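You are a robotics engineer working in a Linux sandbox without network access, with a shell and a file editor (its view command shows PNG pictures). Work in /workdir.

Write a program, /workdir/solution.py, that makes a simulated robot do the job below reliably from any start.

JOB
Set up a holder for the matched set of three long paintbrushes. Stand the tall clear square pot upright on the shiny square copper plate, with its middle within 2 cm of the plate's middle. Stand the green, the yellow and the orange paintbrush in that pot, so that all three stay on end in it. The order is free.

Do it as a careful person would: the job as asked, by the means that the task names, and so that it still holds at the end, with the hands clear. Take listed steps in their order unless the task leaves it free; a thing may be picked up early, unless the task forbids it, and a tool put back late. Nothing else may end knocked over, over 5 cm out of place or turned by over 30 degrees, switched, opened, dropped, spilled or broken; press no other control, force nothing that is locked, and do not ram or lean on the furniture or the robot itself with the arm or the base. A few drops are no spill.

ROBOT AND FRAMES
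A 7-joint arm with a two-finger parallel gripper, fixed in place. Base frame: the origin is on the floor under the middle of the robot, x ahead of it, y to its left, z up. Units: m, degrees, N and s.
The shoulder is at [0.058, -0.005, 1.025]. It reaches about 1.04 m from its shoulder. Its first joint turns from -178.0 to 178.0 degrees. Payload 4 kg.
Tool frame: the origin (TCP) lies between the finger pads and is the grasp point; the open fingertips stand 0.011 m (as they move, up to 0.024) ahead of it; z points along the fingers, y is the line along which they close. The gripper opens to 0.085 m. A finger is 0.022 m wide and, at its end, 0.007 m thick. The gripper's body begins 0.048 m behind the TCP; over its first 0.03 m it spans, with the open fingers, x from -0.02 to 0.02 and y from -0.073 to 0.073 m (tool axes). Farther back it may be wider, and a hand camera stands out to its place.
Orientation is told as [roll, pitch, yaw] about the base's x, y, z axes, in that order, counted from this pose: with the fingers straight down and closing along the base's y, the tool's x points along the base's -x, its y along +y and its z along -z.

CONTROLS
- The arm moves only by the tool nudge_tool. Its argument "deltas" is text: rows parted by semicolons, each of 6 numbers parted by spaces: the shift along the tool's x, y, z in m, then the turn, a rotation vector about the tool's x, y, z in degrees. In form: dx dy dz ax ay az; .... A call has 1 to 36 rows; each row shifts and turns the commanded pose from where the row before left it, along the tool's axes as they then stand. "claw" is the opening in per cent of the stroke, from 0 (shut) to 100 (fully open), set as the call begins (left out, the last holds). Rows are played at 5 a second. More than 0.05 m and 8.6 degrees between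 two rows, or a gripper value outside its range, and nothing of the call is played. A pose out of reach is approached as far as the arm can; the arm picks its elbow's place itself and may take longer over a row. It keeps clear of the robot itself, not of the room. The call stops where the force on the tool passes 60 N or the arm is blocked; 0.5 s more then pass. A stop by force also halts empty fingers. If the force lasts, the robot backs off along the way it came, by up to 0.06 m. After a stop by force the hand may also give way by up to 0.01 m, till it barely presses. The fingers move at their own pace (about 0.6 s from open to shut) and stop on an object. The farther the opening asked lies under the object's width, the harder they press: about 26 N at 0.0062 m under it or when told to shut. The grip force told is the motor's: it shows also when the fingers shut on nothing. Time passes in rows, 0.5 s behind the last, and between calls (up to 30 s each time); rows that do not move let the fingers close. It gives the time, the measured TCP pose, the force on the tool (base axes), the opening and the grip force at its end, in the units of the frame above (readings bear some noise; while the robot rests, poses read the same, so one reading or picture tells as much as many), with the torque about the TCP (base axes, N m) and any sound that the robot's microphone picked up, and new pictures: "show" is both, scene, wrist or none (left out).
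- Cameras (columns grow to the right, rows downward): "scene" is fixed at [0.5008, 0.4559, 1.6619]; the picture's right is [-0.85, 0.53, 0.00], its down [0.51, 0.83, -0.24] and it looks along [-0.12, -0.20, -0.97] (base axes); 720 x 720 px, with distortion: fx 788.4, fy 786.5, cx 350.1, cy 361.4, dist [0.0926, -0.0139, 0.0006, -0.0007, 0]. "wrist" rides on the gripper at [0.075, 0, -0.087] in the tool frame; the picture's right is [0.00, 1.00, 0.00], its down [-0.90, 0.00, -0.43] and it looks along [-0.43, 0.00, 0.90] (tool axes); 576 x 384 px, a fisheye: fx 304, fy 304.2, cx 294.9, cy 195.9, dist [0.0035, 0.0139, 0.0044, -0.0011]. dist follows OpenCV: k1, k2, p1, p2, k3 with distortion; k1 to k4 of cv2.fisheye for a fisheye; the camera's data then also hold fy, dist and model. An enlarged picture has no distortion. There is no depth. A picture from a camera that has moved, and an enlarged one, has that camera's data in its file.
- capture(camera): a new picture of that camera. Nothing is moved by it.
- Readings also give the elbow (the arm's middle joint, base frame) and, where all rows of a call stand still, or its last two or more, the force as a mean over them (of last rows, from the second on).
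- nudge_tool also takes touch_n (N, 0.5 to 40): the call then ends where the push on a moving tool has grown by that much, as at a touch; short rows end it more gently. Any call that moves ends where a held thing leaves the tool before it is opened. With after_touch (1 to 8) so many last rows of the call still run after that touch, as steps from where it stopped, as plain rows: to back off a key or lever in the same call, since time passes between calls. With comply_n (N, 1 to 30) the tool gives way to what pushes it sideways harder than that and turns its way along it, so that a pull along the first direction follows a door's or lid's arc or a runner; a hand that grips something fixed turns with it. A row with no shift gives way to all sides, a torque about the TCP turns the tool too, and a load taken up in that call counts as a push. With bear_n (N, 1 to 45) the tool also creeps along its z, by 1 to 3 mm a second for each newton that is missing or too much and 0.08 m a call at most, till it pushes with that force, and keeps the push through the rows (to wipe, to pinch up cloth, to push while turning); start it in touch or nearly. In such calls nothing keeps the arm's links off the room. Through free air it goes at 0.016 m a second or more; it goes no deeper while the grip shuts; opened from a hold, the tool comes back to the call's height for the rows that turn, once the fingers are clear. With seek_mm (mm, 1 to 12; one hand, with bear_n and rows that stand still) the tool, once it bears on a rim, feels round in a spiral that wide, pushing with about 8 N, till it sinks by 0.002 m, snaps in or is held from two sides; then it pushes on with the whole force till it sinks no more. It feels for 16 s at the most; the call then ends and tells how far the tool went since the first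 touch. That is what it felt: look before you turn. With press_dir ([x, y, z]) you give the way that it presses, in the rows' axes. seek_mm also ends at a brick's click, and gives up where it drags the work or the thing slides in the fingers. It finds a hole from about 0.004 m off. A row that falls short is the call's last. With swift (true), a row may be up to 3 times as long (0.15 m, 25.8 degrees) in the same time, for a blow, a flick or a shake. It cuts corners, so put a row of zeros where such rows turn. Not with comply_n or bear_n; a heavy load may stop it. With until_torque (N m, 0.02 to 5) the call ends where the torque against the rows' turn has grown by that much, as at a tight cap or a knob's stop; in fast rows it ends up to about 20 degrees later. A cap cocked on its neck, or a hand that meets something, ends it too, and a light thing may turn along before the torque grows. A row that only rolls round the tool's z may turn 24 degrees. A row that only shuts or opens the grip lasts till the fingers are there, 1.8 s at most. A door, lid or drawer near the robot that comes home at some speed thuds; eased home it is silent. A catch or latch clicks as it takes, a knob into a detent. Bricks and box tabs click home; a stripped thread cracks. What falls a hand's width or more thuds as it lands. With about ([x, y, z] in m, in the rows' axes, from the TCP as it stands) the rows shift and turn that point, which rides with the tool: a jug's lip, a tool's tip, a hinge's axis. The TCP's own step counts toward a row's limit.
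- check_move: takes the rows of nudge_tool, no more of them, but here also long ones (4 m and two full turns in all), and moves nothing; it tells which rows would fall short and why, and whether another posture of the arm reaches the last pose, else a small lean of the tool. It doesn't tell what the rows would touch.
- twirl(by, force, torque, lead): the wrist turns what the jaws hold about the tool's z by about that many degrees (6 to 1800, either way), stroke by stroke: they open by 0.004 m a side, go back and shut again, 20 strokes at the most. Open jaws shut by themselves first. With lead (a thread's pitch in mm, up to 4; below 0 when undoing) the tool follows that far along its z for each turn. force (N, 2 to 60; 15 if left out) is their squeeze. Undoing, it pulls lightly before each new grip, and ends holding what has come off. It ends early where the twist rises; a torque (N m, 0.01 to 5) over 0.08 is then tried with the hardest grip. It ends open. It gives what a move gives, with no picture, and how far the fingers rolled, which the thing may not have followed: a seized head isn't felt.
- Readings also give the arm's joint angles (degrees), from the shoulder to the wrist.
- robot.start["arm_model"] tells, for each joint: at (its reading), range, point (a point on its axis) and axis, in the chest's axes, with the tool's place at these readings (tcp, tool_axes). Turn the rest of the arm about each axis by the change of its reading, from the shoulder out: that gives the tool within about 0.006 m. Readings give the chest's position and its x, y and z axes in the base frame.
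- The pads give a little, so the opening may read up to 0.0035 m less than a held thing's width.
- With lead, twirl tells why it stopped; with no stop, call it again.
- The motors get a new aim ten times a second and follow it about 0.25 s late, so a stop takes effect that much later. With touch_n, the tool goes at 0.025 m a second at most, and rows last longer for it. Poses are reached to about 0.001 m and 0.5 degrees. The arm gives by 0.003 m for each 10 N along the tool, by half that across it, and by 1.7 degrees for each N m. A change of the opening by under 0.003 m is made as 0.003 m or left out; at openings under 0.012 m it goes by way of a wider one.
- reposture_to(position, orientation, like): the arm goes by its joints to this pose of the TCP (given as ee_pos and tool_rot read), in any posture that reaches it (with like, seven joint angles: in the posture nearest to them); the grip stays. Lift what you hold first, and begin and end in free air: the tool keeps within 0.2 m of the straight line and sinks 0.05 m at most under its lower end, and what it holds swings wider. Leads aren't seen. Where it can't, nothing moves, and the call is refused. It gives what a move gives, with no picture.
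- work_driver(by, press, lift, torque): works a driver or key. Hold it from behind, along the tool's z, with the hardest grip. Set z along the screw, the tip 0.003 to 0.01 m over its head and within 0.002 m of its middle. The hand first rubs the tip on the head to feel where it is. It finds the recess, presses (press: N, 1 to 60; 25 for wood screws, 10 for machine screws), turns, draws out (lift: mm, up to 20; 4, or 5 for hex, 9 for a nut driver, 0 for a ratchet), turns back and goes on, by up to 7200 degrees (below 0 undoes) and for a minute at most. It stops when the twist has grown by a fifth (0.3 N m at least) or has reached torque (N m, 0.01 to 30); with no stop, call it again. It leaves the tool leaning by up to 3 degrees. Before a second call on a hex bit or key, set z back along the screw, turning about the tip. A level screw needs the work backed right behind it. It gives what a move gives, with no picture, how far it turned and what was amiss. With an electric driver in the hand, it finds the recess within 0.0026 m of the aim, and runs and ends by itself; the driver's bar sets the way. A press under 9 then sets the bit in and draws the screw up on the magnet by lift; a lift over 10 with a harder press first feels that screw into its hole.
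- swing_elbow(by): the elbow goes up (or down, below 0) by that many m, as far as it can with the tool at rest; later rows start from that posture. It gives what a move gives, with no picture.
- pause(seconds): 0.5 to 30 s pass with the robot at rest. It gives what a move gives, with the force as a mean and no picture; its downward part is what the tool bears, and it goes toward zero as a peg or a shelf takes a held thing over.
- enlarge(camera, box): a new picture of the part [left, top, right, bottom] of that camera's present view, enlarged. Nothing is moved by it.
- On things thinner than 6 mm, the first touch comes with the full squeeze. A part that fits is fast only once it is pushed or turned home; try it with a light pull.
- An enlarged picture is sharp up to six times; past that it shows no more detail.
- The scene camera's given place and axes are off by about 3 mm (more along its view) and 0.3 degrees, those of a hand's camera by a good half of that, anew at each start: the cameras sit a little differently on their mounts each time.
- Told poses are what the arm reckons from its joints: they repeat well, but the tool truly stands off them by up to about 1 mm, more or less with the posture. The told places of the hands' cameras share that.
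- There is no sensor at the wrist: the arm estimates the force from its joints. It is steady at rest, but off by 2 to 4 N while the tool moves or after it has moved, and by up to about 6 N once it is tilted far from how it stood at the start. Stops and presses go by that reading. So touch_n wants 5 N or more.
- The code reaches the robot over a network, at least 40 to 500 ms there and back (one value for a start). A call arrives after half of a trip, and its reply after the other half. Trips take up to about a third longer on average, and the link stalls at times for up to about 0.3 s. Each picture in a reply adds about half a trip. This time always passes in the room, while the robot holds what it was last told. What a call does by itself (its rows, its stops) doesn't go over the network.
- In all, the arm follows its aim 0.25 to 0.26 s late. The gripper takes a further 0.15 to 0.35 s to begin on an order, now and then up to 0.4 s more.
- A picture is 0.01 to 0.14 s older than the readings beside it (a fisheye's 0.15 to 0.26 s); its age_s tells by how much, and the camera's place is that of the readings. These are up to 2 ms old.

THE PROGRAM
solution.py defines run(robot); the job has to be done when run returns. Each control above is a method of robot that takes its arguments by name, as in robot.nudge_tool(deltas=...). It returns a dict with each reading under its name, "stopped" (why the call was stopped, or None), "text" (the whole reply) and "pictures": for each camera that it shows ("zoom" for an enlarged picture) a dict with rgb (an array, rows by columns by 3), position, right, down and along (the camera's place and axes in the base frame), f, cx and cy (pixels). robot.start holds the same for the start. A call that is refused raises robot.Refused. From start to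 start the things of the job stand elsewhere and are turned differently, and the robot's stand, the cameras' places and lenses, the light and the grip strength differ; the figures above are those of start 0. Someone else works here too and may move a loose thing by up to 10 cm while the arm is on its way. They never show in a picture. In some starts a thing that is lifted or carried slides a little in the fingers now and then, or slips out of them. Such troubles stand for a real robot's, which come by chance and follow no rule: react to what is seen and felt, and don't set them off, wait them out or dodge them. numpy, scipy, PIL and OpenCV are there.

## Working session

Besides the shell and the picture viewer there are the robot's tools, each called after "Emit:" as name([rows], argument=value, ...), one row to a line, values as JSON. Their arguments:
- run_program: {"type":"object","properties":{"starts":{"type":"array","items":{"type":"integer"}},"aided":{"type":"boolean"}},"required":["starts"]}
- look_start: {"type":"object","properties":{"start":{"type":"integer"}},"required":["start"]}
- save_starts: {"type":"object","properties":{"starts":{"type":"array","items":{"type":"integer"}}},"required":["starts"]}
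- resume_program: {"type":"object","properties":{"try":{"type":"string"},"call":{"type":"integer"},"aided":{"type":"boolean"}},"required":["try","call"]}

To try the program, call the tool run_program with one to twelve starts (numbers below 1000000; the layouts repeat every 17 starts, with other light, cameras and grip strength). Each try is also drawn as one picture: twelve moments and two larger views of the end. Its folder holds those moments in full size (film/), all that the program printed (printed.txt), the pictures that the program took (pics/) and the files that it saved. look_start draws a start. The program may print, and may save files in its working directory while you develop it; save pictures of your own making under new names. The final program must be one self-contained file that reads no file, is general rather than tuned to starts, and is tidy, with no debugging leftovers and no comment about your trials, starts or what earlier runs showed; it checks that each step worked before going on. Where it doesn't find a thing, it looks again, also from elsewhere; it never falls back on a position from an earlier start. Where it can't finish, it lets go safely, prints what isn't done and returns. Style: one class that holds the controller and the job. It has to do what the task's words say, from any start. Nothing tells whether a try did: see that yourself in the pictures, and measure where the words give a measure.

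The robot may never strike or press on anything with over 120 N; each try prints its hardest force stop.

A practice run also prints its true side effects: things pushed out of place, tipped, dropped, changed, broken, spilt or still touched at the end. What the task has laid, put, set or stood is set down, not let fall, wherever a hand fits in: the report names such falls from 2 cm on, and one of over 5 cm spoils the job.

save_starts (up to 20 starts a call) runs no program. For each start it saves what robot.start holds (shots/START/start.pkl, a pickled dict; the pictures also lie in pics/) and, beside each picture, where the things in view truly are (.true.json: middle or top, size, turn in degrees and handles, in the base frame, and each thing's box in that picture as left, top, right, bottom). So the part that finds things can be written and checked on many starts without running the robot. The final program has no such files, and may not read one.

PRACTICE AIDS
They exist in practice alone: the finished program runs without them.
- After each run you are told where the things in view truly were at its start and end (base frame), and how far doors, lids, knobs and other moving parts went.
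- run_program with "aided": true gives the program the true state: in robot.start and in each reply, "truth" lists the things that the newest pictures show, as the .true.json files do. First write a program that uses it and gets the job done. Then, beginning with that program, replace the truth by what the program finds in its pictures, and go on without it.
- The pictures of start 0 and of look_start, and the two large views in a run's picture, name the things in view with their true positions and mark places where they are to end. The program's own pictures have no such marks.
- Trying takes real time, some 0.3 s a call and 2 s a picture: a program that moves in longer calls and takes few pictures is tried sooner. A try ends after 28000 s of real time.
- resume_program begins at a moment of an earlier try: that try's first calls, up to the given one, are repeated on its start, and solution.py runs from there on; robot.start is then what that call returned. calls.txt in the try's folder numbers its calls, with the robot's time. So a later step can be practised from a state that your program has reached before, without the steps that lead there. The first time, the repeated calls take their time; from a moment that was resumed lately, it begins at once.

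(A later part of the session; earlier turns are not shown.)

```bash
cd /workdir && wc -l job.py && sed -n 1,400p job.py
```

```text
843 job.py
"""Stands the clear pot on the copper plate and the three paintbrushes, bristles up, in the pot.

Every round begins with a fresh look at the table and does the next thing that is still open, so a
thing that was moved or has slipped is simply found and taken again. Things are found by fitting
their known shapes to the pictures. Units are metres and degrees. A pose is (position, rotation
matrix) of the tool; a thing on the table is (x, y, yaw) of its middle.
"""
import itertools

import cv2
import numpy as np
from scipy.spatial.transform import Rotation

UP = np.array([0.0, 0.0, 1.0])
TABLE = 0.72
POT_W, POT_H, POT_FLOOR = 0.066, 0.118, 0.004
PLATE_W, PLATE_H = 0.070, 0.002
BRUSH_L, BRUSH_R, HANDLE_END, FERRULE_END = 0.19, 0.005, 0.1445, 0.167
BRUSH_PROFILE = ([0, 0.01, 0.04, 0.08, 0.11, 0.14, 0.176, 0.19],
                 [0.0022, 0.0028, 0.0035, 0.0043, 0.0048, 0.0044, 0.0045, 0.002])
HUES = {'green': (85, 105, 155, 175), 'yellow': (31, 38, 58, 70), 'orange': (-10, 4, 27, 33)}

FULL_OPENING, BRUSH_OPENING = 0.085, 0.019
FINGERTIP = 0.0238      # how far the shut fingers reach past the tool's origin
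CARRY_LIFT = 0.018      # clears flat things, yet keeps a slip harmless
TRAVEL_Z = 1.02         # the empty hand crosses the table at this height
ON_PLATE = 0.012        # the pot is set again if it is farther than this from the plate's middle
CELL = 0.0025           # grid of the top views
ROUNDS = 24


def heading(yaw):
    yaw = np.radians(yaw)
    return np.stack([np.cos(yaw), np.sin(yaw), np.zeros_like(yaw)], -1)


def azimuth(v):
    return np.degrees(np.arctan2(v[..., 1], v[..., 0]))


def wrap(angle, period=360):
    return (angle + period / 2) % period - period / 2


def unit(v):
    return v / np.linalg.norm(v, axis=-1, keepdims=True)


def ramp(x, zero, one):
    return np.clip((x - zero) / (one - zero), 0, 1)


def grid(*axes):
    return np.stack(np.meshgrid(*axes, indexing='ij'), -1).reshape(-1, len(axes))


def apart(a, b):
    """Distance as seen from above."""
    return np.linalg.norm(a[..., :2] - b[..., :2], axis=-1)


def above(thing, height=0.0):
    """The point at that height over the table, at a thing's place."""
    return np.concatenate([thing[..., :2], np.full_like(thing[..., :1], TABLE + height)], -1)


def shifted(pose, shift):
    return pose[0] + shift, pose[1]


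def attitude(yaw, tilt=0, roll=0):
    """Tool axes with the fingers down and x along yaw; tilt raises the fingers toward yaw."""
    return Rotation.from_euler('ZYX', [yaw, -tilt, roll], degrees=True).as_matrix() * [1, -1, -1]


def angles(R):
    """The inverse of attitude."""
    return Rotation.from_matrix(R * [1, -1, -1]).as_euler('ZYX', degrees=True) * [1, -1, 1]


def require(condition, setback):
    if not condition:
        raise RuntimeError(setback)


class BrushHolderJob:
    def __init__(self, robot):
        self.robot = robot
        start, model = robot.start, robot.start['arm_model']
        chest, origin = np.array(start['chest axes']).T, np.array(start['chest position'])
        self.joint_zero, self.joint_range = np.array(model['at']), np.array(model['range'], float)
        self.joint_points = np.array(model['point']) @ chest.T + origin
        self.joint_axes = unit(np.array(model['axis']) @ chest.T)
        self.zero_pose = (chest @ np.array(model['tcp']) + origin,
                          Rotation.from_matrix(chest @ np.array(model['tool_axes']).T).as_matrix())
        self.shoulder = self.joint_points[1]
        self.read(start)

        scene = start['pictures']['scene']
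        eye, along = np.array(scene['position']), np.array(scene['along'])
        self.work_bearing = self.bearing(eye + along * (TABLE - eye[2]) / along[2])
        self.ticks = np.arange(-1, 1, CELL)
        self.cells = grid(self.ticks, self.ticks, [TABLE]).reshape(len(self.ticks), -1, 3)
        self.random = np.random.default_rng(0)

        self.scene_shift = np.zeros(3)  # corrects the scene camera's told place
        self.views = []                 # this round's pictures of the whole table
        self.room = self.margin = None  # maps: distance to the nearest thing, and to the table's edge
        self.pot = self.plate = None
        self.just_set = False
        self.standing = {}              # colour: (foot, axis) of the brushes in the pot
        self.tried = []                 # (colour, place, grasp) of the brush grasps so far
        self.rest_height = None         # the tool's height at which what it holds rests on the table
        self.way_back = []              # poses that bring what it holds low and level again
        self.undone = ['the pot is not on the plate', 'the brushes are not in the pot']

    # ------------------------------------------------------------------ the arm

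    def read(self, reply):
        R = Rotation.from_euler('xyz', reply['tool_rot'], degrees=True).as_matrix() * [-1, 1, -1]
        self.pose = np.array(reply['ee_pos']), R
        self.joints, self.width = np.array(reply['joint angles']), reply['gripper_width']
        return reply['stopped'] if 'stopped' in reply else None

    def bearing(self, point):
        return azimuth(point[:2] - self.shoulder[:2])

    def forward(self, joints):
        """Tool positions and rotations, and the joints' points and axes, for rows of joint angles."""
        R, shift, points, axes = np.tile(np.eye(3), (len(joints), 1, 1)), 0, [], []
        for angle, point, axis in zip((joints - self.joint_zero).T, self.joint_points, self.joint_axes):
            points.append(R @ point + shift)
            axes.append(R @ axis)
            R = R @ Rotation.from_rotvec(angle[:, None] * axis, degrees=True).as_matrix()
            shift = points[-1] - R @ point
        return R @ self.zero_pose[0] + shift, R @ self.zero_pose[1], np.stack(points, 1), np.stack(axes, 1)

    def posture(self, pose):
        """Elbow-up joint angles for a pose, or None if there are none."""
        bearing = self.bearing(pose[0])
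        twist = wrap(angles(pose[1])[0] - bearing)
        low, high = (self.joint_range + [6, -6]).T
        low[1], high[1], low[3] = -10, 85, 12
        q = np.array([[bearing + side, 45, 1.4 * side, 75, 0, 55, roll]
                      for side in (0, -35, 35) for roll in (twist, twist - 360 * np.sign(twist))])
        for _ in range(40):
            q = np.clip(q, low, high)
            p, R, points, axes = self.forward(q)
            error = np.hstack([pose[0] - p, 0.3 * Rotation.from_matrix(pose[1] @ R.transpose(0, 2, 1)).as_rotvec()])
            J = np.concatenate([np.cross(axes, p[:, None] - points), 0.3 * axes], 2)
            for _ in range(2):  # the second pass leaves out joints that push against their limits
                step = np.degrees(J @ np.linalg.solve(J.transpose(0, 2, 1) @ J + 2e-4 * np.eye(6), error[..., None]))[..., 0]
                J = J * (((q > low) | (step > 0)) & ((q < high) | (step < 0)))[..., None]
            q = q + step / np.maximum(1, np.abs(step).max(1, keepdims=True) / 20)
        q = np.clip(q, low, high)[np.linalg.norm(error, axis=1) < 5e-4]
        return min(q, key=lambda a: abs(a[2]) + 0.3 * abs(a[4]) + 0.1 * abs(a[6] - 60), default=None)

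    def in_reach(self, *poses):
        return all(self.posture(pose) is not None for pose in poses)

    @staticmethod
    def subdivide(path, step, turn):
        poses = [path[0]]
        for p, R in path[1:]:
            p0, R0 = poses[-1]
            spin = Rotation.from_matrix(R0.T @ R).as_rotvec(degrees=True)
            n = int(np.ceil(max(np.linalg.norm(p - p0) / step, np.linalg.norm(spin) / turn, 1)))
            poses += [(p0 + (p - p0) * t, R0 @ Rotation.from_rotvec(spin * t, degrees=True).as_matrix())
                      for t in np.arange(1, n + 1) / n]
        return poses

    def rows(self, path, step, turn):
        poses = self.subdivide([self.pose, *path], step, turn)
        deltas = [np.r_[R0.T @ (p - p0), Rotation.from_matrix(R0.T @ R).as_rotvec(degrees=True)]
                  for (p0, R0), (p, R) in zip(poses, poses[1:])]
        return [' '.join(f'{value:.6f}' for value in row) for row in deltas]

    def can_follow(self, path):
        rows = self.rows(path, 0.2, 40)[:36]
        return 'would fall short' not in self.robot.check_move(deltas='; '.join(rows))

    def play(self, rows, **options):
        for i in range(0, len(rows), 36):
            stop = self.read(self.robot.nudge_tool(deltas='; '.join(rows[i:i + 36]), **options))
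            if stop:
                return stop
        return None

    def move(self, path, step=0.025):
        """Moves through free air and checks that the tool arrived."""
        stop = self.play(self.rows([*path, path[-1]], step, 7))
        require(not stop, stop)
        require(np.linalg.norm(self.pose[0] - path[-1][0]) < 0.01, 'the arm fell short of its goal')

    def feel(self, path, step=0.005):
        """Moves slowly, ending at a touch; tells how far the tool is from the goal."""
        self.play(self.rows(path, step, 3), touch_n=7)
        return np.linalg.norm(self.pose[0] - path[-1][0])

    def grip(self, opening):
        self.play(['0 0 0 0 0 0'] * 2, claw=float(np.clip(100 * opening / FULL_OPENING, 0, 100)))

    def turn_to(self, pose):
        """The change of yaw that leads to a pose without winding the last joint to its stop."""
        twist = wrap(angles(self.pose[1])[0] - self.bearing(self.pose[0]))
        if abs(self.joints[6]) > 90:
            twist = self.joints[6] + wrap(twist - self.joints[6])
        bearing = self.bearing(pose[0])
        return wrap(angles(pose[1])[0] - bearing) - twist + wrap(bearing - self.bearing(self.pose[0]))

    @staticmethod
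    def sweep(start, goal, pivot, turn=None):
        """Poses that turn from start to goal while the point pivot (tool axes) goes straight."""
        first, last = angles(start[1]), angles(goal[1])
        change = last - first
        change[0] = wrap(change[0]) if turn is None else turn + wrap(change[0] - turn)
        n = int(np.ceil(max(abs(change[0]) / 25, abs(change[1]) / 15, 1)))
        a, b = start[0] + start[1] @ pivot, goal[0] + goal[1] @ pivot
        turned = [(t, attitude(*(first + change * t))) for t in np.arange(1, n + 1) / n]
        return [(a + (b - a) * t - R @ pivot, R) for t, R in turned]

    def aloft(self, pose, height=TRAVEL_Z):
        """The pose raised to that height, and drawn in if the arm is too short for it."""
        p, R = np.r_[pose[0][:2], max(height, pose[0][2])], pose[1]
        for _ in range(30):
            if np.linalg.norm(p - 0.31 * R[:, 2] - self.shoulder) > 0.70:
                p = p - 0.01 * heading(self.bearing(p))
        return p, R

    def travel(self, goal):
        """Takes the empty hand to a pose by way of the travel height, in a tidy posture."""
        if self.pose[0][2] < TRAVEL_Z - 0.01:
            back = shifted(self.pose, -0.04 * self.pose[1][:, 2])
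            self.play(self.rows([back, self.aloft(back)], 0.025, 7))
            require(self.pose[0][2] > TRAVEL_Z - 0.05, 'the hand could not be raised')
        over = self.aloft(goal)
        joints = self.posture(over)
        try:
            require(joints is not None, 'no posture')
            orientation = Rotation.from_matrix(over[1] * [-1, 1, -1]).as_euler('xyz', degrees=True)
            self.read(self.robot.reposture_to(position=over[0].tolist(), orientation=orientation.tolist(),
                                              like=joints.tolist()))
        except (RuntimeError, self.robot.Refused):
            self.move(self.sweep(self.pose, over, np.zeros(3), self.turn_to(over)), 0.04)
        self.move([over, goal], 0.03)

    def park(self):
        """Takes the hand to the side, out of the scene camera's sight of the things."""
        self.travel((0.42 * heading(-10) + UP * TRAVEL_Z, attitude(40)))

    def clearance(self, path, opening, held=None):
        """How near the hand, and a held brush (foot and axis in tool axes), come to the pot and its brushes."""
        h = opening / 2
        boxes = np.array([  # from and to in x, |y| and z: fingers, links, body, wrist and cameras
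            [-0.011, 0.011, h, h + 0.007, -0.014, 0.024], [-0.011, 0.011, h, h + 0.013, -0.014, 0.019],
            [-0.014, 0.014, h, min(h + 0.04, 0.073), -0.036, -0.012], [-0.02, 0.02, h, 0.073, -0.096, -0.034],
            [-0.02, 0.02, 0, 0.045, -0.1, -0.048], [-0.039, 0.039, 0, 0.039, -0.32, -0.099],
            [-0.055, 0, 0, 0.025, -0.124, -0.084], [0.066, 0.101, 0, 0.015, -0.118, -0.082],
            [0, 0.082, 0, 0.048, -0.175, -0.112]])
        walls = grid(*[np.linspace(-POT_W / 2, POT_W / 2, 7)] * 2, np.linspace(0, POT_H + PLATE_H, 10))
        walls = walls[np.abs(walls[:, :2]).max(1) > 0.49 * POT_W]
        points = np.vstack([above(self.pot) + walls @ Rotation.from_euler('z', -self.pot[2], degrees=True).as_matrix()]
                           + [foot + axis * np.linspace(0, BRUSH_L, 32)[:, None] for foot, axis in self.standing.values()])
        radius = np.where(np.arange(len(points)) < len(walls), 0, 0.004)
        least = 1.0
        for p, R in self.subdivide(path, 0.012, 8):
            local = (points - p) @ R
            folded = np.c_[local[:, 0], np.abs(local[:, 1]), local[:, 2]][:, None]
            outside = np.maximum(np.maximum(boxes[:, 0::2] - folded, folded - boxes[:, 1::2]), 0)
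            distance = np.linalg.norm(outside, axis=2).min(1)
            if held is not None:
                along = np.clip((local - held[0]) @ held[1], 0, BRUSH_L)[:, None]
                distance = np.minimum(distance, np.linalg.norm(local - held[0] - along * held[1], axis=1) - 0.004)
            least = min(least, (distance - radius).min())
        return least

    # ------------------------------------------------------------------ the pictures

    def look(self, camera):
        picture = self.robot.capture(camera=camera)['pictures'][camera]
        return self.prepare(picture, self.scene_shift if camera == 'scene' else 0)

    @staticmethod
    def prepare(picture, shift):
        """A picture's camera data together with the colour layers that the fits use."""
        rgb = cv2.GaussianBlur(picture['rgb'].astype(np.float32) / 255, (0, 0), 0.6)
        red, _, blue = cv2.split(rgb)
        hue, saturation, value = cv2.split(cv2.cvtColor(rgb, cv2.COLOR_RGB2HSV))
        hue, chroma, light = wrap(hue), saturation * value, np.log(rgb.mean(2) + 0.03)

        def band(a, b, c, d):
            return ramp(hue, a, b) * ramp(hue, d, c)

        return {**picture, 'position': np.array(picture['position']) + shift,
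                **{colour: band(*hues) * chroma for colour, hues in HUES.items()},
                'bristle': band(5, 15, 40, 50) * chroma,
                'copper': np.maximum(band(-20, -5, 36, 44) * ramp(chroma, 0.04, 0.12), ramp(value, 0.85, 0.9)),
                'warm': red - 0.9 * blue,
                'cool': (blue - red) / (blue + red + 0.05),
                'light': light,
                'milky': light + np.log(np.maximum(blue - 0.3 * red, 0) + 0.05)}

    @staticmethod
    def project(view, points):
        axes = np.float32([view['right'], view['down'], view['along']])
        x, y, z = np.moveaxis(np.float32(points - view['position']) @ axes.T, -1, 0)
        k = np.float32(view['dist'])
        if view['model'] == 'fisheye':
            r = np.hypot(x, y) + 1e-9
            angle = np.arctan2(r, z)
            scale = angle / r * np.polyval([k[3], k[2], k[1], k[0], 1], angle * angle)
        else:
            z = np.maximum(z, 1e-3)
            scale = np.polyval([k[4], k[1], k[0], 1], np.minimum((x * x + y * y) / (z * z), 1.5)) / z
        return np.float32(np.stack([x * scale * view['f'] + view['cx'], y * scale * view['fy'] + view['cy']], -1))

    def sample(self, view, layer, points):
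        """A layer's values where the points show; NaN outside the picture."""
        pixels = self.project(view, points).reshape(len(points), -1, 2)
        return cv2.remap(view[layer], pixels, None, cv2.INTER_LINEAR, borderValue=np.nan).reshape(points.shape[:-1])

    def top_view(self, view, layer, height=0.0):
        return np.nan_to_num(self.sample(view, layer, self.cells + UP * height), nan=-9)

    def on_map(self, chart, points):
        i = np.clip(np.rint((points[..., :2] - self.ticks[0]) / CELL).astype(int), 0, len(self.ticks) - 1)
        return chart[i[..., 0], i[..., 1]]

    def map_table(self, view, things):
        """Maps the bare table, learning its colour from around the given things."""
        cool, light = (cv2.medianBlur(self.top_view(view, layer), 3) for layer in ('cool', 'light'))
        near = np.any([apart(self.cells, thing) < 0.07 for thing in things], 0) & (light > -9)
        require(near.any(), 'the table is not seen')
        bare = np.uint8((cv2.medianBlur(cool, 5) > np.median(cool[near]) - 0.11) & (light < np.median(light[near]) + 0.5))
        _, labels, stats, _ = cv2.connectedComponentsWithStats(cv2.morphologyEx(bare, cv2.MORPH_OPEN, np.ones((9, 9))))
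        require(len(stats) > 1, 'the table is not seen')
        outline = cv2.convexHull(cv2.findNonZero(np.uint8(labels == 1 + stats[1:, cv2.CC_STAT_AREA].argmax())))
        table = cv2.fillConvexPoly(np.zeros_like(bare), outline, 1)
        self.margin = cv2.distanceTransform(table, cv2.DIST_L2, 3) * CELL
        self.room = cv2.distanceTransform(bare | np.uint8(self.margin < 0.01), cv2.DIST_L2, 3) * CELL

    def fit(self, score, seeds, spread):
        """Refines the best few seeds of score(rows, blur); gives the best row and its score."""
        if not len(seeds):
            return None, 0.0
        rough = np.concatenate([score(seeds[i:i + 2000], 2.0) for i in range(0, len(seeds), 2000)])
        best = []
        for _ in range(4):
            best.append(seeds[rough.argmax()])
            rough[(np.abs(seeds - best[-1]) < 3 * np.array(spread)).all(1)] = -9
        best = np.array(best)
        for size in np.geomspace(1, 0.04, 16):
            trials = best[:, None] + np.vstack([np.zeros(len(spread)), self.random.normal(0, spread, (47, len(spread))) * size])
            values = score(trials.reshape(-1, len(spread)), 1 + size).reshape(len(best), -1)
            best = trials[np.arange(len(best)), values.argmax(1)]
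        return best[values.max(1).argmax()], float(values.max())

    def box_edges(self, view, boxes, width, low, high, blur):
        """For upright square boxes: points on the top, bottom and upright edges, a step across each edge
        away from the box, and the length with which each edge shows in the outline."""
        half, middle = width / 2, above(boxes, (low + high) / 2)[:, None]
        out = heading(boxes[:, 2:3] + 90 * np.arange(4))
        side, rise = np.roll(out, -1, 1), np.zeros_like(out) + UP * (high - low) / 2
        facing = (out * (view['position'] - middle)).sum(2) > half
        centres = np.concatenate([out * half + rise, out * half - rise, (out + side) * (half - 0.0012)], 1)
        spans = np.concatenate([side * half, side * half, rise], 1)
        in_outline = np.concatenate([~facing, facing, facing != np.roll(facing, -1, 1)], 1)
        rays = middle + centres - view['position']
        across = np.cross(spans, unit(rays))
        lengths = np.linalg.norm(across, axis=2) + 1e-9
        gap = blur * np.maximum(0.001, 1.3 * np.linalg.norm(rays, axis=2) / view['f'])
        across *= (np.where((across * centres).sum(2) < 0, -gap, gap) / lengths)[..., None]
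        points = (middle + centres)[:, :, None] + spans[:, :, None] * np.linspace(-0.8, 0.8, 8)[:, None]
        return points, across[:, :, None], in_outline * lengths

    def contrast(self, view, layer, points, across, scale):
        inner, outer = self.sample(view, layer, points - across), self.sample(view, layer, points + across)
        return np.nan_to_num(np.tanh((inner - outer) / scale)).mean(2)

    def pot_score(self, view, pots, blur):
        """The pot is milkier than what lies around it, and its rim is a light line."""
        points, across, lengths = self.box_edges(view, pots, POT_W, 0, POT_H, blur)
        outline = (self.contrast(view, 'milky', points, across, 0.6) * lengths).sum(1) / lengths.sum(1)
        half_wall = unit(across[:, :4]) * 0.0015
        inner, rim, outer = (self.sample(view, 'light', points[:, :4] - half_wall + k * (across[:, :4] + half_wall))
                             for k in (-1, 0, 1))
        return 0.75 * outline + 0.25 * np.nan_to_num(np.tanh((rim - np.maximum(inner, outer)) / 0.1)).mean((1, 2))

    def plate_score(self, view, plates, blur):
        """The plate is copper-coloured, or glares, right up to all its four edges."""
        points, across, _ = self.box_edges(view, plates, PLATE_W, PLATE_H / 2, PLATE_H, blur)
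        edges = self.contrast(view, 'warm', points[:, :4], across[:, :4], 0.12)
        inside = 0.75 * points[:, :4] + 0.25 * above(plates, PLATE_H)[:, None, None]
        copper = np.nan_to_num(self.sample(view, 'copper', inside)).mean((1, 2))
        return 0.5 * edges.mean(1) + 0.2 * edges.min(1) + 0.3 * copper

    def brush_score(self, view, colour, feet, axes, blur, least_shown=0.8):
        """A brush is a tapered line of its colour, then a colourless ferrule, then tan bristles."""
        s = np.arange(-0.009, 0.2, 0.003)
        handle, hair = (s > 0) & (s < HANDLE_END), (s > FERRULE_END) & (s < BRUSH_L)
```

```bash
cd /workdir && sed -n 400,900p job.py; cat devtail.py
```

```text
        handle, hair = (s > 0) & (s < HANDLE_END), (s > FERRULE_END) & (s < BRUSH_L)
        ferrule, radius = (s > HANDLE_END) & (s < FERRULE_END), np.interp(s, *BRUSH_PROFILE)
        line = feet[:, None] + axes[:, None] * s[:, None]
        rays = line - view['position']
        gap = blur * np.maximum(np.linalg.norm(rays, axis=2) / view['f'], 0.001) + (blur - 1) * 0.002
        offsets = np.stack([0 * gap + 0.55 * radius, gap + radius], 2)
        sideways = unit(np.cross(axes, rays[:, 0]))[:, None, None]
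        points = line[:, :, None] + sideways * np.concatenate([offsets, -offsets], 2)[..., None]

        def ridge(layer, part):
            values = self.sample(view, layer, points)
            shown = np.isfinite(values[:, part]).all(2).sum(1)
            values = np.nan_to_num(values)
            inner, outer = values[..., 0::2].mean(2), values[..., 1::2].max(2)
            strength = np.maximum(0.8 * inner[:, part].sum(1) / np.maximum(shown, 1), 0.075)
            return np.clip((inner - outer) / strength[:, None], -1, 1) / np.maximum(shown, least_shown * part.sum())[:, None]

        paint, tan = ridge(colour, handle), ridge('bristle', hair)
        shaft = paint[:, handle].sum(1) - np.abs(paint[:, ferrule | (s < 0)]).sum(1)
        head = tan[:, hair].sum(1) - np.maximum(tan[:, ferrule | (s > BRUSH_L)], 0).sum(1)
        return shaft * (0.5 + 0.5 * np.maximum(head, 0))

    def box_seeds(self, mask, near, reach):
        """Places and turns for a square: around near, or else wherever the mask has a fitting patch."""
        if near is None:
            depth = cv2.distanceTransform(np.uint8(mask()), cv2.DIST_L2, 3)[::2, ::2] * CELL
            places = self.cells[::2, ::2, :2][(depth > 0.016) & (depth < 0.055)]
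        else:
            places = near[:2] + grid(*[np.arange(-reach, reach + 0.001, 0.004)] * 2)
        return np.c_[np.repeat(places, 9, 0), np.tile(np.arange(0, 90, 10), len(places))]

    def find_plate(self, view, near=None, reach=0.02):
        seeds = self.box_seeds(lambda: self.top_view(view, 'copper', PLATE_H) > 0.3, near, reach)
        return self.fit(lambda rows, blur: self.plate_score(view, rows, blur), seeds, [0.003, 0.003, 5])

    def find_pot(self, view, near=None, reach=0.02):
        def lighter_than_the_table():
            light = self.top_view(view, 'light', POT_H / 2)
            ground = cv2.morphologyEx(cv2.blur(light, (5, 5)), cv2.MORPH_OPEN, np.ones((55, 55)))
            return cv2.medianBlur(light, 5) > np.maximum(ground, -2.3) + 0.3

        seeds = self.box_seeds(lighter_than_the_table, near, reach)
        return self.fit(lambda rows, blur: self.pot_score(view, rows, blur), seeds, [0.003, 0.003, 5])

    @staticmethod
    def lying_line(brush):
        """Foot and axis of a brush that lies on the table; its yaw points to the bristles."""
        axis = heading(brush[..., 2])
        return above(brush, BRUSH_R) - axis * BRUSH_L / 2, axis

    def find_lying(self, view, colour, near=None, reach=0.02):
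        if near is None:
            paint = np.maximum(self.top_view(view, colour, BRUSH_R), 0)
            thin = cv2.morphologyEx(paint, cv2.MORPH_TOPHAT, np.ones((7, 7))) > 0.07
            lines = cv2.HoughLinesP(np.uint8(thin.T), 1, np.pi / 180, 14, minLineLength=16, maxLineGap=4)
            ends = self.ticks[lines.reshape(-1, 2, 2)] if lines is not None else np.zeros((0, 2, 2))
            i, turn, slide = grid(np.arange(len(ends)), [-2, 0, 2, 178, 180, 182], np.arange(-0.02, 0.07, 0.006)).T
            ends = ends[i.astype(int)]
            yaw = azimuth(ends[:, 1] - ends[:, 0]) + turn
            seeds = np.c_[ends.mean(1) + heading(yaw)[:, :2] * slide[:, None], yaw]
        else:
            seeds = near + grid(*[np.arange(-reach, reach + 0.001, 0.003)] * 2, np.arange(-6, 7, 3))

        def score(rows, blur):
            feet, axes = self.lying_line(rows)
            along = np.clip(((above(self.pot) - feet) * axes).sum(1), 0, BRUSH_L)[:, None]
            outside_pot = apart(feet + axes * along, self.pot) > POT_W / 2 - 0.003
            return self.brush_score(view, colour, feet, axes, blur, 0.8 if near is None else 0.5) * outside_pot

        return self.fit(score, seeds, [0.003, 0.003, 2])

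    def find_standing(self, views, colour):
        """Foot and axis of that brush if it stands in the pot, else None."""
        sides = heading(self.pot[2] + np.array([0, 90]))

        def line(rows):  # rows: where the brush meets the pot's floor, and where its mouth
            feet = above(self.pot, PLATE_H + POT_FLOOR) + np.clip(rows[:, :2], -0.028, 0.028) @ sides
            return feet, unit(above(self.pot, PLATE_H + POT_H) + np.clip(rows[:, 2:], -0.026, 0.026) @ sides - feet)

        def score(rows, blur, paint=colour):
            each = [self.brush_score(view, paint, *line(rows), blur) for view in views]
            return (np.mean(each, 0) + np.min(each, 0)) / 2

        seeds = grid(*[np.linspace(-0.026, 0.026, 7)] * 4)
        best, value = self.fit(score, seeds[np.abs(seeds[:, 2:]).max(1) > 0.02], [0.005, 0.005, 0.003, 0.003])
        if value < 0.13 or max(HUES, key=lambda paint: score(best[None], 1, paint)[0]) != colour:
            return None
        return tuple(part[0] for part in line(best[None]))

    def find_held(self, view, colour, held):
        """Foot and axis (tool axes) of the brush between the fingers, and the score."""
        p, R = self.pose
        swing = np.degrees(np.arctan2(-held[1][2], held[1][0]))

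        def line(rows):  # rows: swing, length up to the pads, and where the axis passes between them
            axes = heading(-rows[:, 0])[:, [0, 2, 1]]
            return np.c_[np.zeros(len(rows)), rows[:, 2:]] - axes * rows[:, 1:2], axes

        def score(rows, blur):
            feet, axes = line(rows)
            unlikely = (np.maximum(0.001 * (rows[:, 0] - swing), 0.05 * (swing - rows[:, 0])) + 0.01 * (rows[:, 2] / 0.003) ** 2
                        + 0.01 * ((rows[:, 3] - 0.0205) / 0.002) ** 2)
            return self.brush_score(view, colour, p + feet @ R.T, axes @ R.T, blur, 0.5) - unlikely

        seeds = grid(swing + np.arange(0, 46, 2), np.arange(0.125, 0.182, 0.003), [-0.002, 0, 0.002], [0.0205])
        best, value = self.fit(score, seeds, [2, 0.002, 0.001, 0.001])
        feet, axes = line(best[None] * [1, 1, 0, 1])
        return (feet[0], axes[0]), value

    def locate(self, find, sure, least):
        """Finds a thing in this round's pictures, adding pictures from the wrist while in doubt."""
        best = None, 0.0
        for i, aside in enumerate((None, 0, -35, 35)):
            if i == len(self.views):
                bearing = self.work_bearing + aside
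                self.travel((self.shoulder * [1, 1, 0] + 0.52 * heading(bearing) + UP * TRAVEL_Z, attitude(bearing, 25)))
                self.grip(FULL_OPENING)
                self.views.append(self.look('wrist'))
            best = max(best, find(self.views[i]), key=lambda found: found[1])
            if best[1] > sure:
                break
        return best[0] if best[1] > least else None

    # ------------------------------------------------------------------ the pot

    def survey(self):
        """Finds the pot and the plate anew."""
        self.park()
        scene = self.look('scene')
        self.views = [scene]
        if self.just_set:  # the hand knows where it left the pot better than the scene camera does
            seen, score = self.find_pot(scene, self.pot)
            if score > 0.55 and apart(seen, self.pot) < 0.02:
                self.scene_shift = self.scene_shift + above(self.pot) - above(seen)
                scene['position'] = scene['position'] + above(self.pot) - above(seen)
            self.just_set = False

        def find_pot(view):
            unmoved = self.find_pot(view, self.pot) if self.pot is not None else (None, 0.0)
            return unmoved if unmoved[1] > 0.6 else max(unmoved, self.find_pot(view), key=lambda found: found[1])

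        pot = self.locate(find_pot, 0.55, 0.45)
        require(pot is not None, 'the pot is not found standing')
        self.standing = {colour: (foot + above(pot) - above(self.pot), axis) for colour, (foot, axis) in self.standing.items()}
        self.pot = pot

        def find_plate(view):
            bare = self.find_plate(view)
            if bare[1] > 0.75 or self.plate is None or apart(self.plate, pot) > 0.06:
                return bare
            covered, score = self.find_plate(view, self.plate, 0.06)
            return covered, score + 0.45  # the pot dims the plate and hides parts of its edges

        plate = self.locate(find_plate, 0.75, 0.6)
        require(plate is not None, 'the plate is not found')
        self.plate = plate

    def approach_yaw(self, place):
        """The direction from which the arm reaches over a place most easily with a level hand."""
        r, hand, arm = apart(place, self.shoulder), 0.27, 0.5
        return self.bearing(place) + np.degrees(np.arccos(np.clip((r * r + hand * hand - arm * arm) / (2 * r * hand), -1, 1)))

    def pot_grasp(self, yaw, tilt):
        """The poses in which the hand waits before the pot, holds it, and holds it on the plate."""
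        yaw = yaw + wrap(self.pot[2] - yaw, 90)
        grasp = above(self.pot, POT_H - 0.025), attitude(yaw, tilt)
        final_yaw = yaw + wrap(self.approach_yaw(self.plate) - yaw, 90)
        return shifted(grasp, -0.09 * grasp[1][:, 2]), grasp, (above(self.plate, PLATE_H + POT_H - 0.025), attitude(final_yaw, tilt))

    def choose_pot_grasp(self):
        bearing = self.bearing(self.pot)
        options = itertools.product(self.pot[2] + 90 * np.arange(4), (0, 12, 24, 36, 60, 75))
        for yaw, tilt in sorted(options, key=lambda option: abs(wrap(option[0] - bearing)) / 4 + option[1]):
            poses = self.pot_grasp(yaw, tilt)
            if self.clearance(poses[:2], FULL_OPENING) > 0.002 and self.in_reach(*poses):
                return yaw, tilt
        raise RuntimeError('the pot is out of reach')

    def pot_detour(self, start, goal):
        """A point to carry the pot by, so that it stays over bare table."""
        def cost(via):
            points = np.vstack([np.linspace(start, via, 15), np.linspace(via, goal, 15)])
            points = points[(apart(points, start) > 0.06) & (apart(points, goal) > 0.08)]
            room = np.minimum(self.on_map(self.room, points), self.on_map(self.margin, points))
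            return np.maximum(0.055 - room, 0).sum() + 0.5 * apart(via, (start + goal) / 2)

        sideways = heading(azimuth(goal - start) + 90)
        return min(((start + goal) / 2 + sideways * offset for offset in np.arange(-0.08, 0.081, 0.02)), key=cost)

    def set_pot(self):
        self.map_table(self.views[0], [self.pot, self.plate, (self.pot + self.plate) / 2])
        self.grip(FULL_OPENING)
        self.travel(self.aloft((above(self.plate, 0.23), attitude(self.bearing(self.plate), 5)), 0))
        plate, score = self.find_plate(self.look('wrist'), self.plate)
        require(score > (0.6 if apart(self.pot, self.plate) > 0.12 else 0.3), 'the plate is not where it was seen')
        self.plate = plate

        choice = self.choose_pot_grasp()
        self.travel(self.pot_grasp(*choice)[0])
        pot, score = self.find_pot(self.look('wrist'), self.pot)
        require(score > 0.4, 'the pot is not where it was seen')
        self.pot = pot
        hover, grasp, goal = self.pot_grasp(*choice)
        self.move([hover])
        require(self.feel([grasp]) < 0.004, 'the fingers met something on their way to the pot')
        pot, score = self.find_pot(self.look('wrist'), self.pot, 0.012)
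        require(score > 0.3 and apart(pot, self.pot) < 0.007, 'the pot is no longer between the fingers')
        self.rest_height = grasp[0][2]
        self.grip(POT_W - 0.01)
        require(abs(self.width - POT_W) < 0.006, 'the pot was not gripped by its sides')

        lift = UP * CARRY_LIFT
        self.move([shifted(grasp, lift)], 0.008)
        via = self.pot_detour(grasp[0], goal[0])
        self.move([(via + lift, grasp[1]), shifted(goal, lift - UP * PLATE_H)], 0.02)
        require(self.width > POT_W - 0.006, 'the pot slipped out of the fingers')
        self.feel([shifted(goal, -0.005 * UP)], 0.0015)
        self.release(FULL_OPENING)
        self.move([shifted(self.pose, -0.09 * goal[1][:, 2])], 0.02)

        view, expected = self.look('wrist'), np.r_[goal[0][:2], angles(goal[1])[0]]
        pot, score = self.find_pot(view, expected)
        require(score > 0.4, 'the pot does not stand where it was set down')
        pot = expected if apart(pot, expected) < 0.006 else pot
        self.standing, self.pot, self.just_set = {}, pot, True

    def release(self, opening):
        self.grip(opening)
        self.rest_height, self.way_back = None, []

    def let_go(self):
        """Sets down whatever the hand holds."""
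        if self.rest_height is None:
            return
        if self.width > 0.003:
            if self.way_back:
                self.play(self.rows(self.way_back, 0.02, 7))
            self.feel([(np.r_[self.pose[0][:2], self.rest_height], self.pose[1])], 0.003)
        self.release(self.width + (0.02 if self.width > 0.03 else 0.01))

    # ------------------------------------------------------------------ the brushes

    def side_yaw(self):
        """The direction, square to the pot's sides, from which brushes are put in."""
        yaw = self.approach_yaw(self.pot)
        return yaw + wrap(self.pot[2] - yaw, 90)

    def inspection_pose(self):
        return above(self.pot, 0.195) - 0.11 * heading(self.side_yaw()), attitude(self.side_yaw(), 70)

    def inspect(self):
        """Finds the brushes that stand in the pot, from the side and from above."""
        self.grip(FULL_OPENING)
        views = [self.look('wrist'), self.look('scene')]
        found = {colour: self.find_standing(views, colour) for colour in HUES}
        self.standing = {colour: line for colour, line in found.items() if line is not None}

    def find_brushes(self):
        """The places of the brushes that lie on the table; those in the pot are kept in self.standing."""
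        seen = {colour: self.find_lying(self.views[0], colour) for colour in HUES}
        lying = {colour: place for colour, (place, score) in seen.items() if score > 0.7}
        if any(colour not in lying and colour not in self.standing for colour in HUES):
            self.travel(self.inspection_pose())
            self.inspect()
        self.standing = {colour: line for colour, line in self.standing.items() if colour not in lying}
        for colour in HUES:
            if colour not in lying and colour not in self.standing:
                lying[colour] = self.locate(lambda view: self.find_lying(view, colour), 0.7, 0.55)
        return {colour: place for colour, place in lying.items() if place is not None}

    def brush_grasp(self, brush, length, tilt, turn):
        """The pose that pinches a lying brush that far from its foot, the fingertips just off the table."""
        foot, axis = self.lying_line(brush)
        R = attitude(brush[2] + turn, tilt)
        depth = FINGERTIP - (BRUSH_R - 0.0008 - 0.011 * abs(R[2, 0])) / abs(R[2, 2])
        return foot + axis * length - R[:, 2] * depth, R

    def choose_brush_grasp(self, colour, brush):
        """(length, tilt, turn) and whether the brush can go into the pot from that grasp or must be shifted first."""
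        def cost(option):
            (length, tilt, turn), direct = option
            p, R = self.brush_grasp(brush, length, tilt, turn)
            fingers = p + R[:, 2] * FINGERTIP + grid([-0.012, -0.004, 0.004, 0.012], [-0.023, -0.018, -0.013, 0.013, 0.018, 0.023], [0]) @ R.T
            blocked = np.mean(self.on_map(self.room, fingers) == 0)
            tries = sum(c == colour and apart(place, brush) < 0.005 and abs(grasp[0] - length) < 0.012 and grasp[2] == turn
                        for c, place, grasp in self.tried)
            preference = abs(length - 0.153) * 20 if direct else 1 + abs(length - 0.1) * 5
            return preference + abs(tilt + 2) / 40 + 12 * blocked + 0.7 * tries

        options = [(grasp, True) for grasp in itertools.product((0.153, 0.146, 0.139), (0, -10, -20, 10), [0])]
        options += [(grasp, False) for grasp in itertools.product(np.arange(0.02, 0.161, 0.02), (0, -12, 12, -22, 22), (0, 180))]
        for grasp, direct in sorted(options, key=cost):
            pose = self.brush_grasp(brush, *grasp)
            if self.clearance([shifted(pose, UP * 0.2), pose], BRUSH_OPENING) > 0.008 and self.in_reach(pose):
                self.tried.append((colour, brush, grasp))
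                return grasp, direct
        raise RuntimeError(f'the {colour} brush is out of reach')

    def plan_insertion(self, held):
        """Poses before the pot, over its mouth and in it. The brush leans away from the hand, in a free lane."""
        forward, left = heading(self.side_yaw() + np.array([0, 90]))
        floor, mouth = above(self.pot, PLATE_H + POT_FLOOR), above(self.pot, PLATE_H + POT_H)
        in_hand = np.c_[held[1], [0, 1, 0], np.cross(held[1], [0, 1, 0])]
        best = -1, None
        for height, rim_ahead, lane in itertools.product((0.018, 0.085), (0.016, 0.009), (1, -1, 0, 0.4, -0.4)):
            foot = floor - 0.015 * forward + 0.014 * lane * left
            axis = unit(mouth + rim_ahead * forward + 0.019 * lane * left - foot)
            sideways = unit(np.cross(forward, axis))
            R = np.c_[axis, sideways, np.cross(axis, sideways)] @ in_hand.T
            entry = mouth + UP * height - 0.008 * forward + 0.008 * lane * left
            path = [(point - R @ held[0], R) for point in (entry - 0.1 * forward, entry, foot)]
            room = min(self.clearance(path, 0.009, held), self.clearance(path[-1:], BRUSH_OPENING))
            if room > 0.004:
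                return path
            best = max(best, (room, path), key=lambda option: option[0])
        return best[1]

    def plan_carry(self, grasp, held, direct):
        """Legs that take a brush just over the table to an open place and turn it there toward the pot.
        For a direct grasp they go on: they raise it on its foot and bring it before the pot."""
        yaw, middle = self.side_yaw(), held[0] + held[1] * BRUSH_L / 2
        R = Rotation.from_euler('z', yaw - azimuth(grasp[1] @ held[1]), degrees=True).as_matrix() @ grasp[1]
        insertion = self.plan_insertion(held) if direct else []

        places = self.cells[::8, ::8].reshape(-1, 3)
        reach = apart(places, self.shoulder)
        places = places[(reach > 0.4) & (reach < 0.7) & (apart(places, self.pot) > 0.17) & (self.on_map(self.margin, places) > 0.04)]
        strip = places[:, None] + heading(yaw) * np.linspace(-0.1, 0.1, 15)[:, None]
        cost = (4 * np.maximum(0.16 - self.on_map(self.margin, places), 0)
                + (4 if direct else 30) * np.maximum(0.03 - self.on_map(self.room, strip), 0).mean(1)
                + apart(places, above(self.pot) - 0.24 * heading(yaw)))

        checks = 0
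        for lift, place in itertools.product((CARRY_LIFT, 0.2), places[np.argsort(cost)[:60:2]]):
            start = self.aloft(shifted(grasp, UP * lift), 0) if lift > CARRY_LIFT else shifted(grasp, UP * lift)
            level = place + UP * (BRUSH_R + CARRY_LIFT) - R @ middle, R
            over = shifted(level, UP * (lift - CARRY_LIFT))
            away = shifted(start, 0.4 * (over[0] + R @ middle - start[0] - start[1] @ middle))
            legs = [[start], [away, *self.sweep(away, over, middle, self.turn_to(over)), level]]
            if direct:
                before = insertion[0]
                upright = level[0] + R @ held[0] - before[1] @ held[0], before[1]
                legs += [self.sweep(level, upright, held[0]), [(np.r_[before[0][:2], upright[0][2]], before[1]), before]]
            path = [grasp] + [pose for leg in legs for pose in leg]
            if self.clearance(path, 0.009, held) > min(0.012, self.clearance([grasp], 0.009, held) - 0.003):
                if self.can_follow(path + insertion[1:]):
                    return legs
                checks += 1
                require(checks < 12, 'the arm cannot carry the brush from this grasp')
        raise RuntimeError('there is no free way to carry the brush')

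    def carry(self, path, colour, step=0.025):
        try:
            self.move(path, step)
        finally:
            require(self.width > 0.003, f'the {colour} brush slipped out of the fingers')

    def take_brush(self, colour, brush):
        choice, direct = self.choose_brush_grasp(colour, brush)
        self.grip(0.06)
        self.travel(self.aloft(shifted(self.brush_grasp(brush, *choice), UP * 0.07), 0))
        brush, score = self.find_lying(self.look('wrist'), colour, brush)
        require(score > 0.65, f'the {colour} brush is not where it was seen')
        grasp, (foot, axis) = self.brush_grasp(brush, *choice), self.lying_line(brush)
        held = (foot - grasp[0]) @ grasp[1], axis @ grasp[1]
        legs = self.plan_carry(grasp, held, direct)

        self.grip(BRUSH_OPENING)
        self.move([shifted(grasp, UP * 0.045)])
        require(self.feel([shifted(grasp, UP * 0.004)]) < 0.003 and self.feel([grasp], 0.002) < 0.002,
                f'the fingers met something on their way to the {colour} brush')
        seen, score = self.find_lying(self.look('wrist'), colour, brush, 0.012)
        require(score > 0.25 and apart(seen, brush) < 0.007, f'the {colour} brush is no longer between the fingers')
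        self.rest_height = grasp[0][2]
        self.grip(0)
        require(0.004 < self.width < 0.012, f'the {colour} brush was not gripped')

        self.carry(legs[0], colour, 0.01)
        self.carry(legs[1], colour)
        if not direct:
            self.let_go()
            return
        for leg in legs[2:]:
            self.way_back = [self.pose] + self.way_back
            self.carry(leg, colour)
            self.way_back = leg[-2::-1] + self.way_back
        self.put_in(colour, held)

    def put_in(self, colour, held):
        scene = self.look('scene')
        require(self.find_pot(scene, self.pot, 0.11)[1] < max(0.55, self.find_pot(scene, self.pot, 0.004)[1] + 0.2),
                'the pot is not where it was seen')
        held, score = self.find_held(self.look('wrist'), colour, held)
        require(score > 0.3, f'the {colour} brush does not sit in the fingers as it should')
        before, entry, inside = self.plan_insertion(held)
        self.way_back = [before] + self.way_back
        self.carry([before, entry], colour, 0.02)
        self.way_back = [entry] + self.way_back
        short = self.feel([shifted(inside, UP * 0.008)])
        if short < 0.003:
            self.feel([shifted(inside, -UP * 0.002)], 0.002)
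        require(short < 0.02 or self.width < 0.003, f'the {colour} brush met something on its way into the pot')
        self.release(BRUSH_OPENING)
        self.move([shifted(self.pose, -0.05 * self.pose[1][:, 2])], 0.012)
        self.move([self.inspection_pose()])
        self.inspect()
        require(colour in self.standing, f'the {colour} brush is not seen in the pot')

    # ------------------------------------------------------------------ the job

    def next_step(self):
        """Looks at the table and does the next open thing; False once nothing more can be done."""
        self.survey()
        if apart(self.pot, self.plate) > ON_PLATE:
            self.undone = ['the pot is not on the plate'] + [f'the {c} brush is not in the pot' for c in HUES if c not in self.standing]
            self.set_pot()
            return True
        lying = self.find_brushes()
        self.undone = [f'the {c} brush is not in the pot' + ('' if c in lying else ' and was not found')
                       for c in HUES if c not in self.standing]
        if not lying:
            return False
        self.map_table(self.views[0], list(lying.values()))
        attempts = [colour for colour, _, _ in self.tried]
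        colour = min(lying, key=lambda c: apart(lying[c], self.pot) + 0.1 * attempts.count(c))
        self.take_brush(colour, lying[colour])
        return True

    def run(self):
        for _ in range(ROUNDS):
            try:
                self.let_go()
                if not self.next_step():
                    break
            except (RuntimeError, self.robot.Refused) as setback:
                print(f'Setback: {setback}. Looking again.')
        self.let_go()
        self.park()
        print('Not done: ' + '; '.join(self.undone) + '.' if self.undone else
              'Done: the pot stands on the plate with the three brushes in it.')


def run(robot):
    BrushHolderJob(robot).run()


# ---------------- development wrapper
import time as _time, traceback as _tb
_LOG = open('log.txt', 'w')
def _log(*a): print(*a, file=_LOG, flush=True)
def _fmt(r):
    if isinstance(r, tuple): return '(' + ', '.join(_fmt(x) for x in r) + ')'
    if isinstance(r, np.ndarray): return np.array2string(r, precision=4, suppress_small=True)
    if isinstance(r, float): return '%.4f' % r
    return str(r)[:100]
def _wrap(name):
    f = getattr(BrushHolderJob, name)
    def g(self, *a, **k):
        t = _time.process_time()
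        r = f(self, *a, **k)
        _log('   ', name, [x for x in a if isinstance(x, (str, float))], '' if name.startswith('plan') else _fmt(r), '%.1fs' % (_time.process_time() - t))
        return r
    setattr(BrushHolderJob, name, g)
for _n in 'find_pot find_plate find_lying find_standing find_held choose_brush_grasp choose_pot_grasp feel can_follow plan_carry'.split(): _wrap(_n)
_read = BrushHolderJob.read
def _read2(self, reply):
    r = _read(self, reply)
    _log('t', reply['time_s'], _fmt(self.pose[0]), angles(self.pose[1]).round(), 'w', self.width, 'q', self.joints.round().astype(int), 'F', reply.get('contact_force'), (r or '')[:70])
    return r
BrushHolderJob.read = _read2
_req = require
def require(c, s):
    if not c: _log('SETBACK', s)
    _req(c, s)
```

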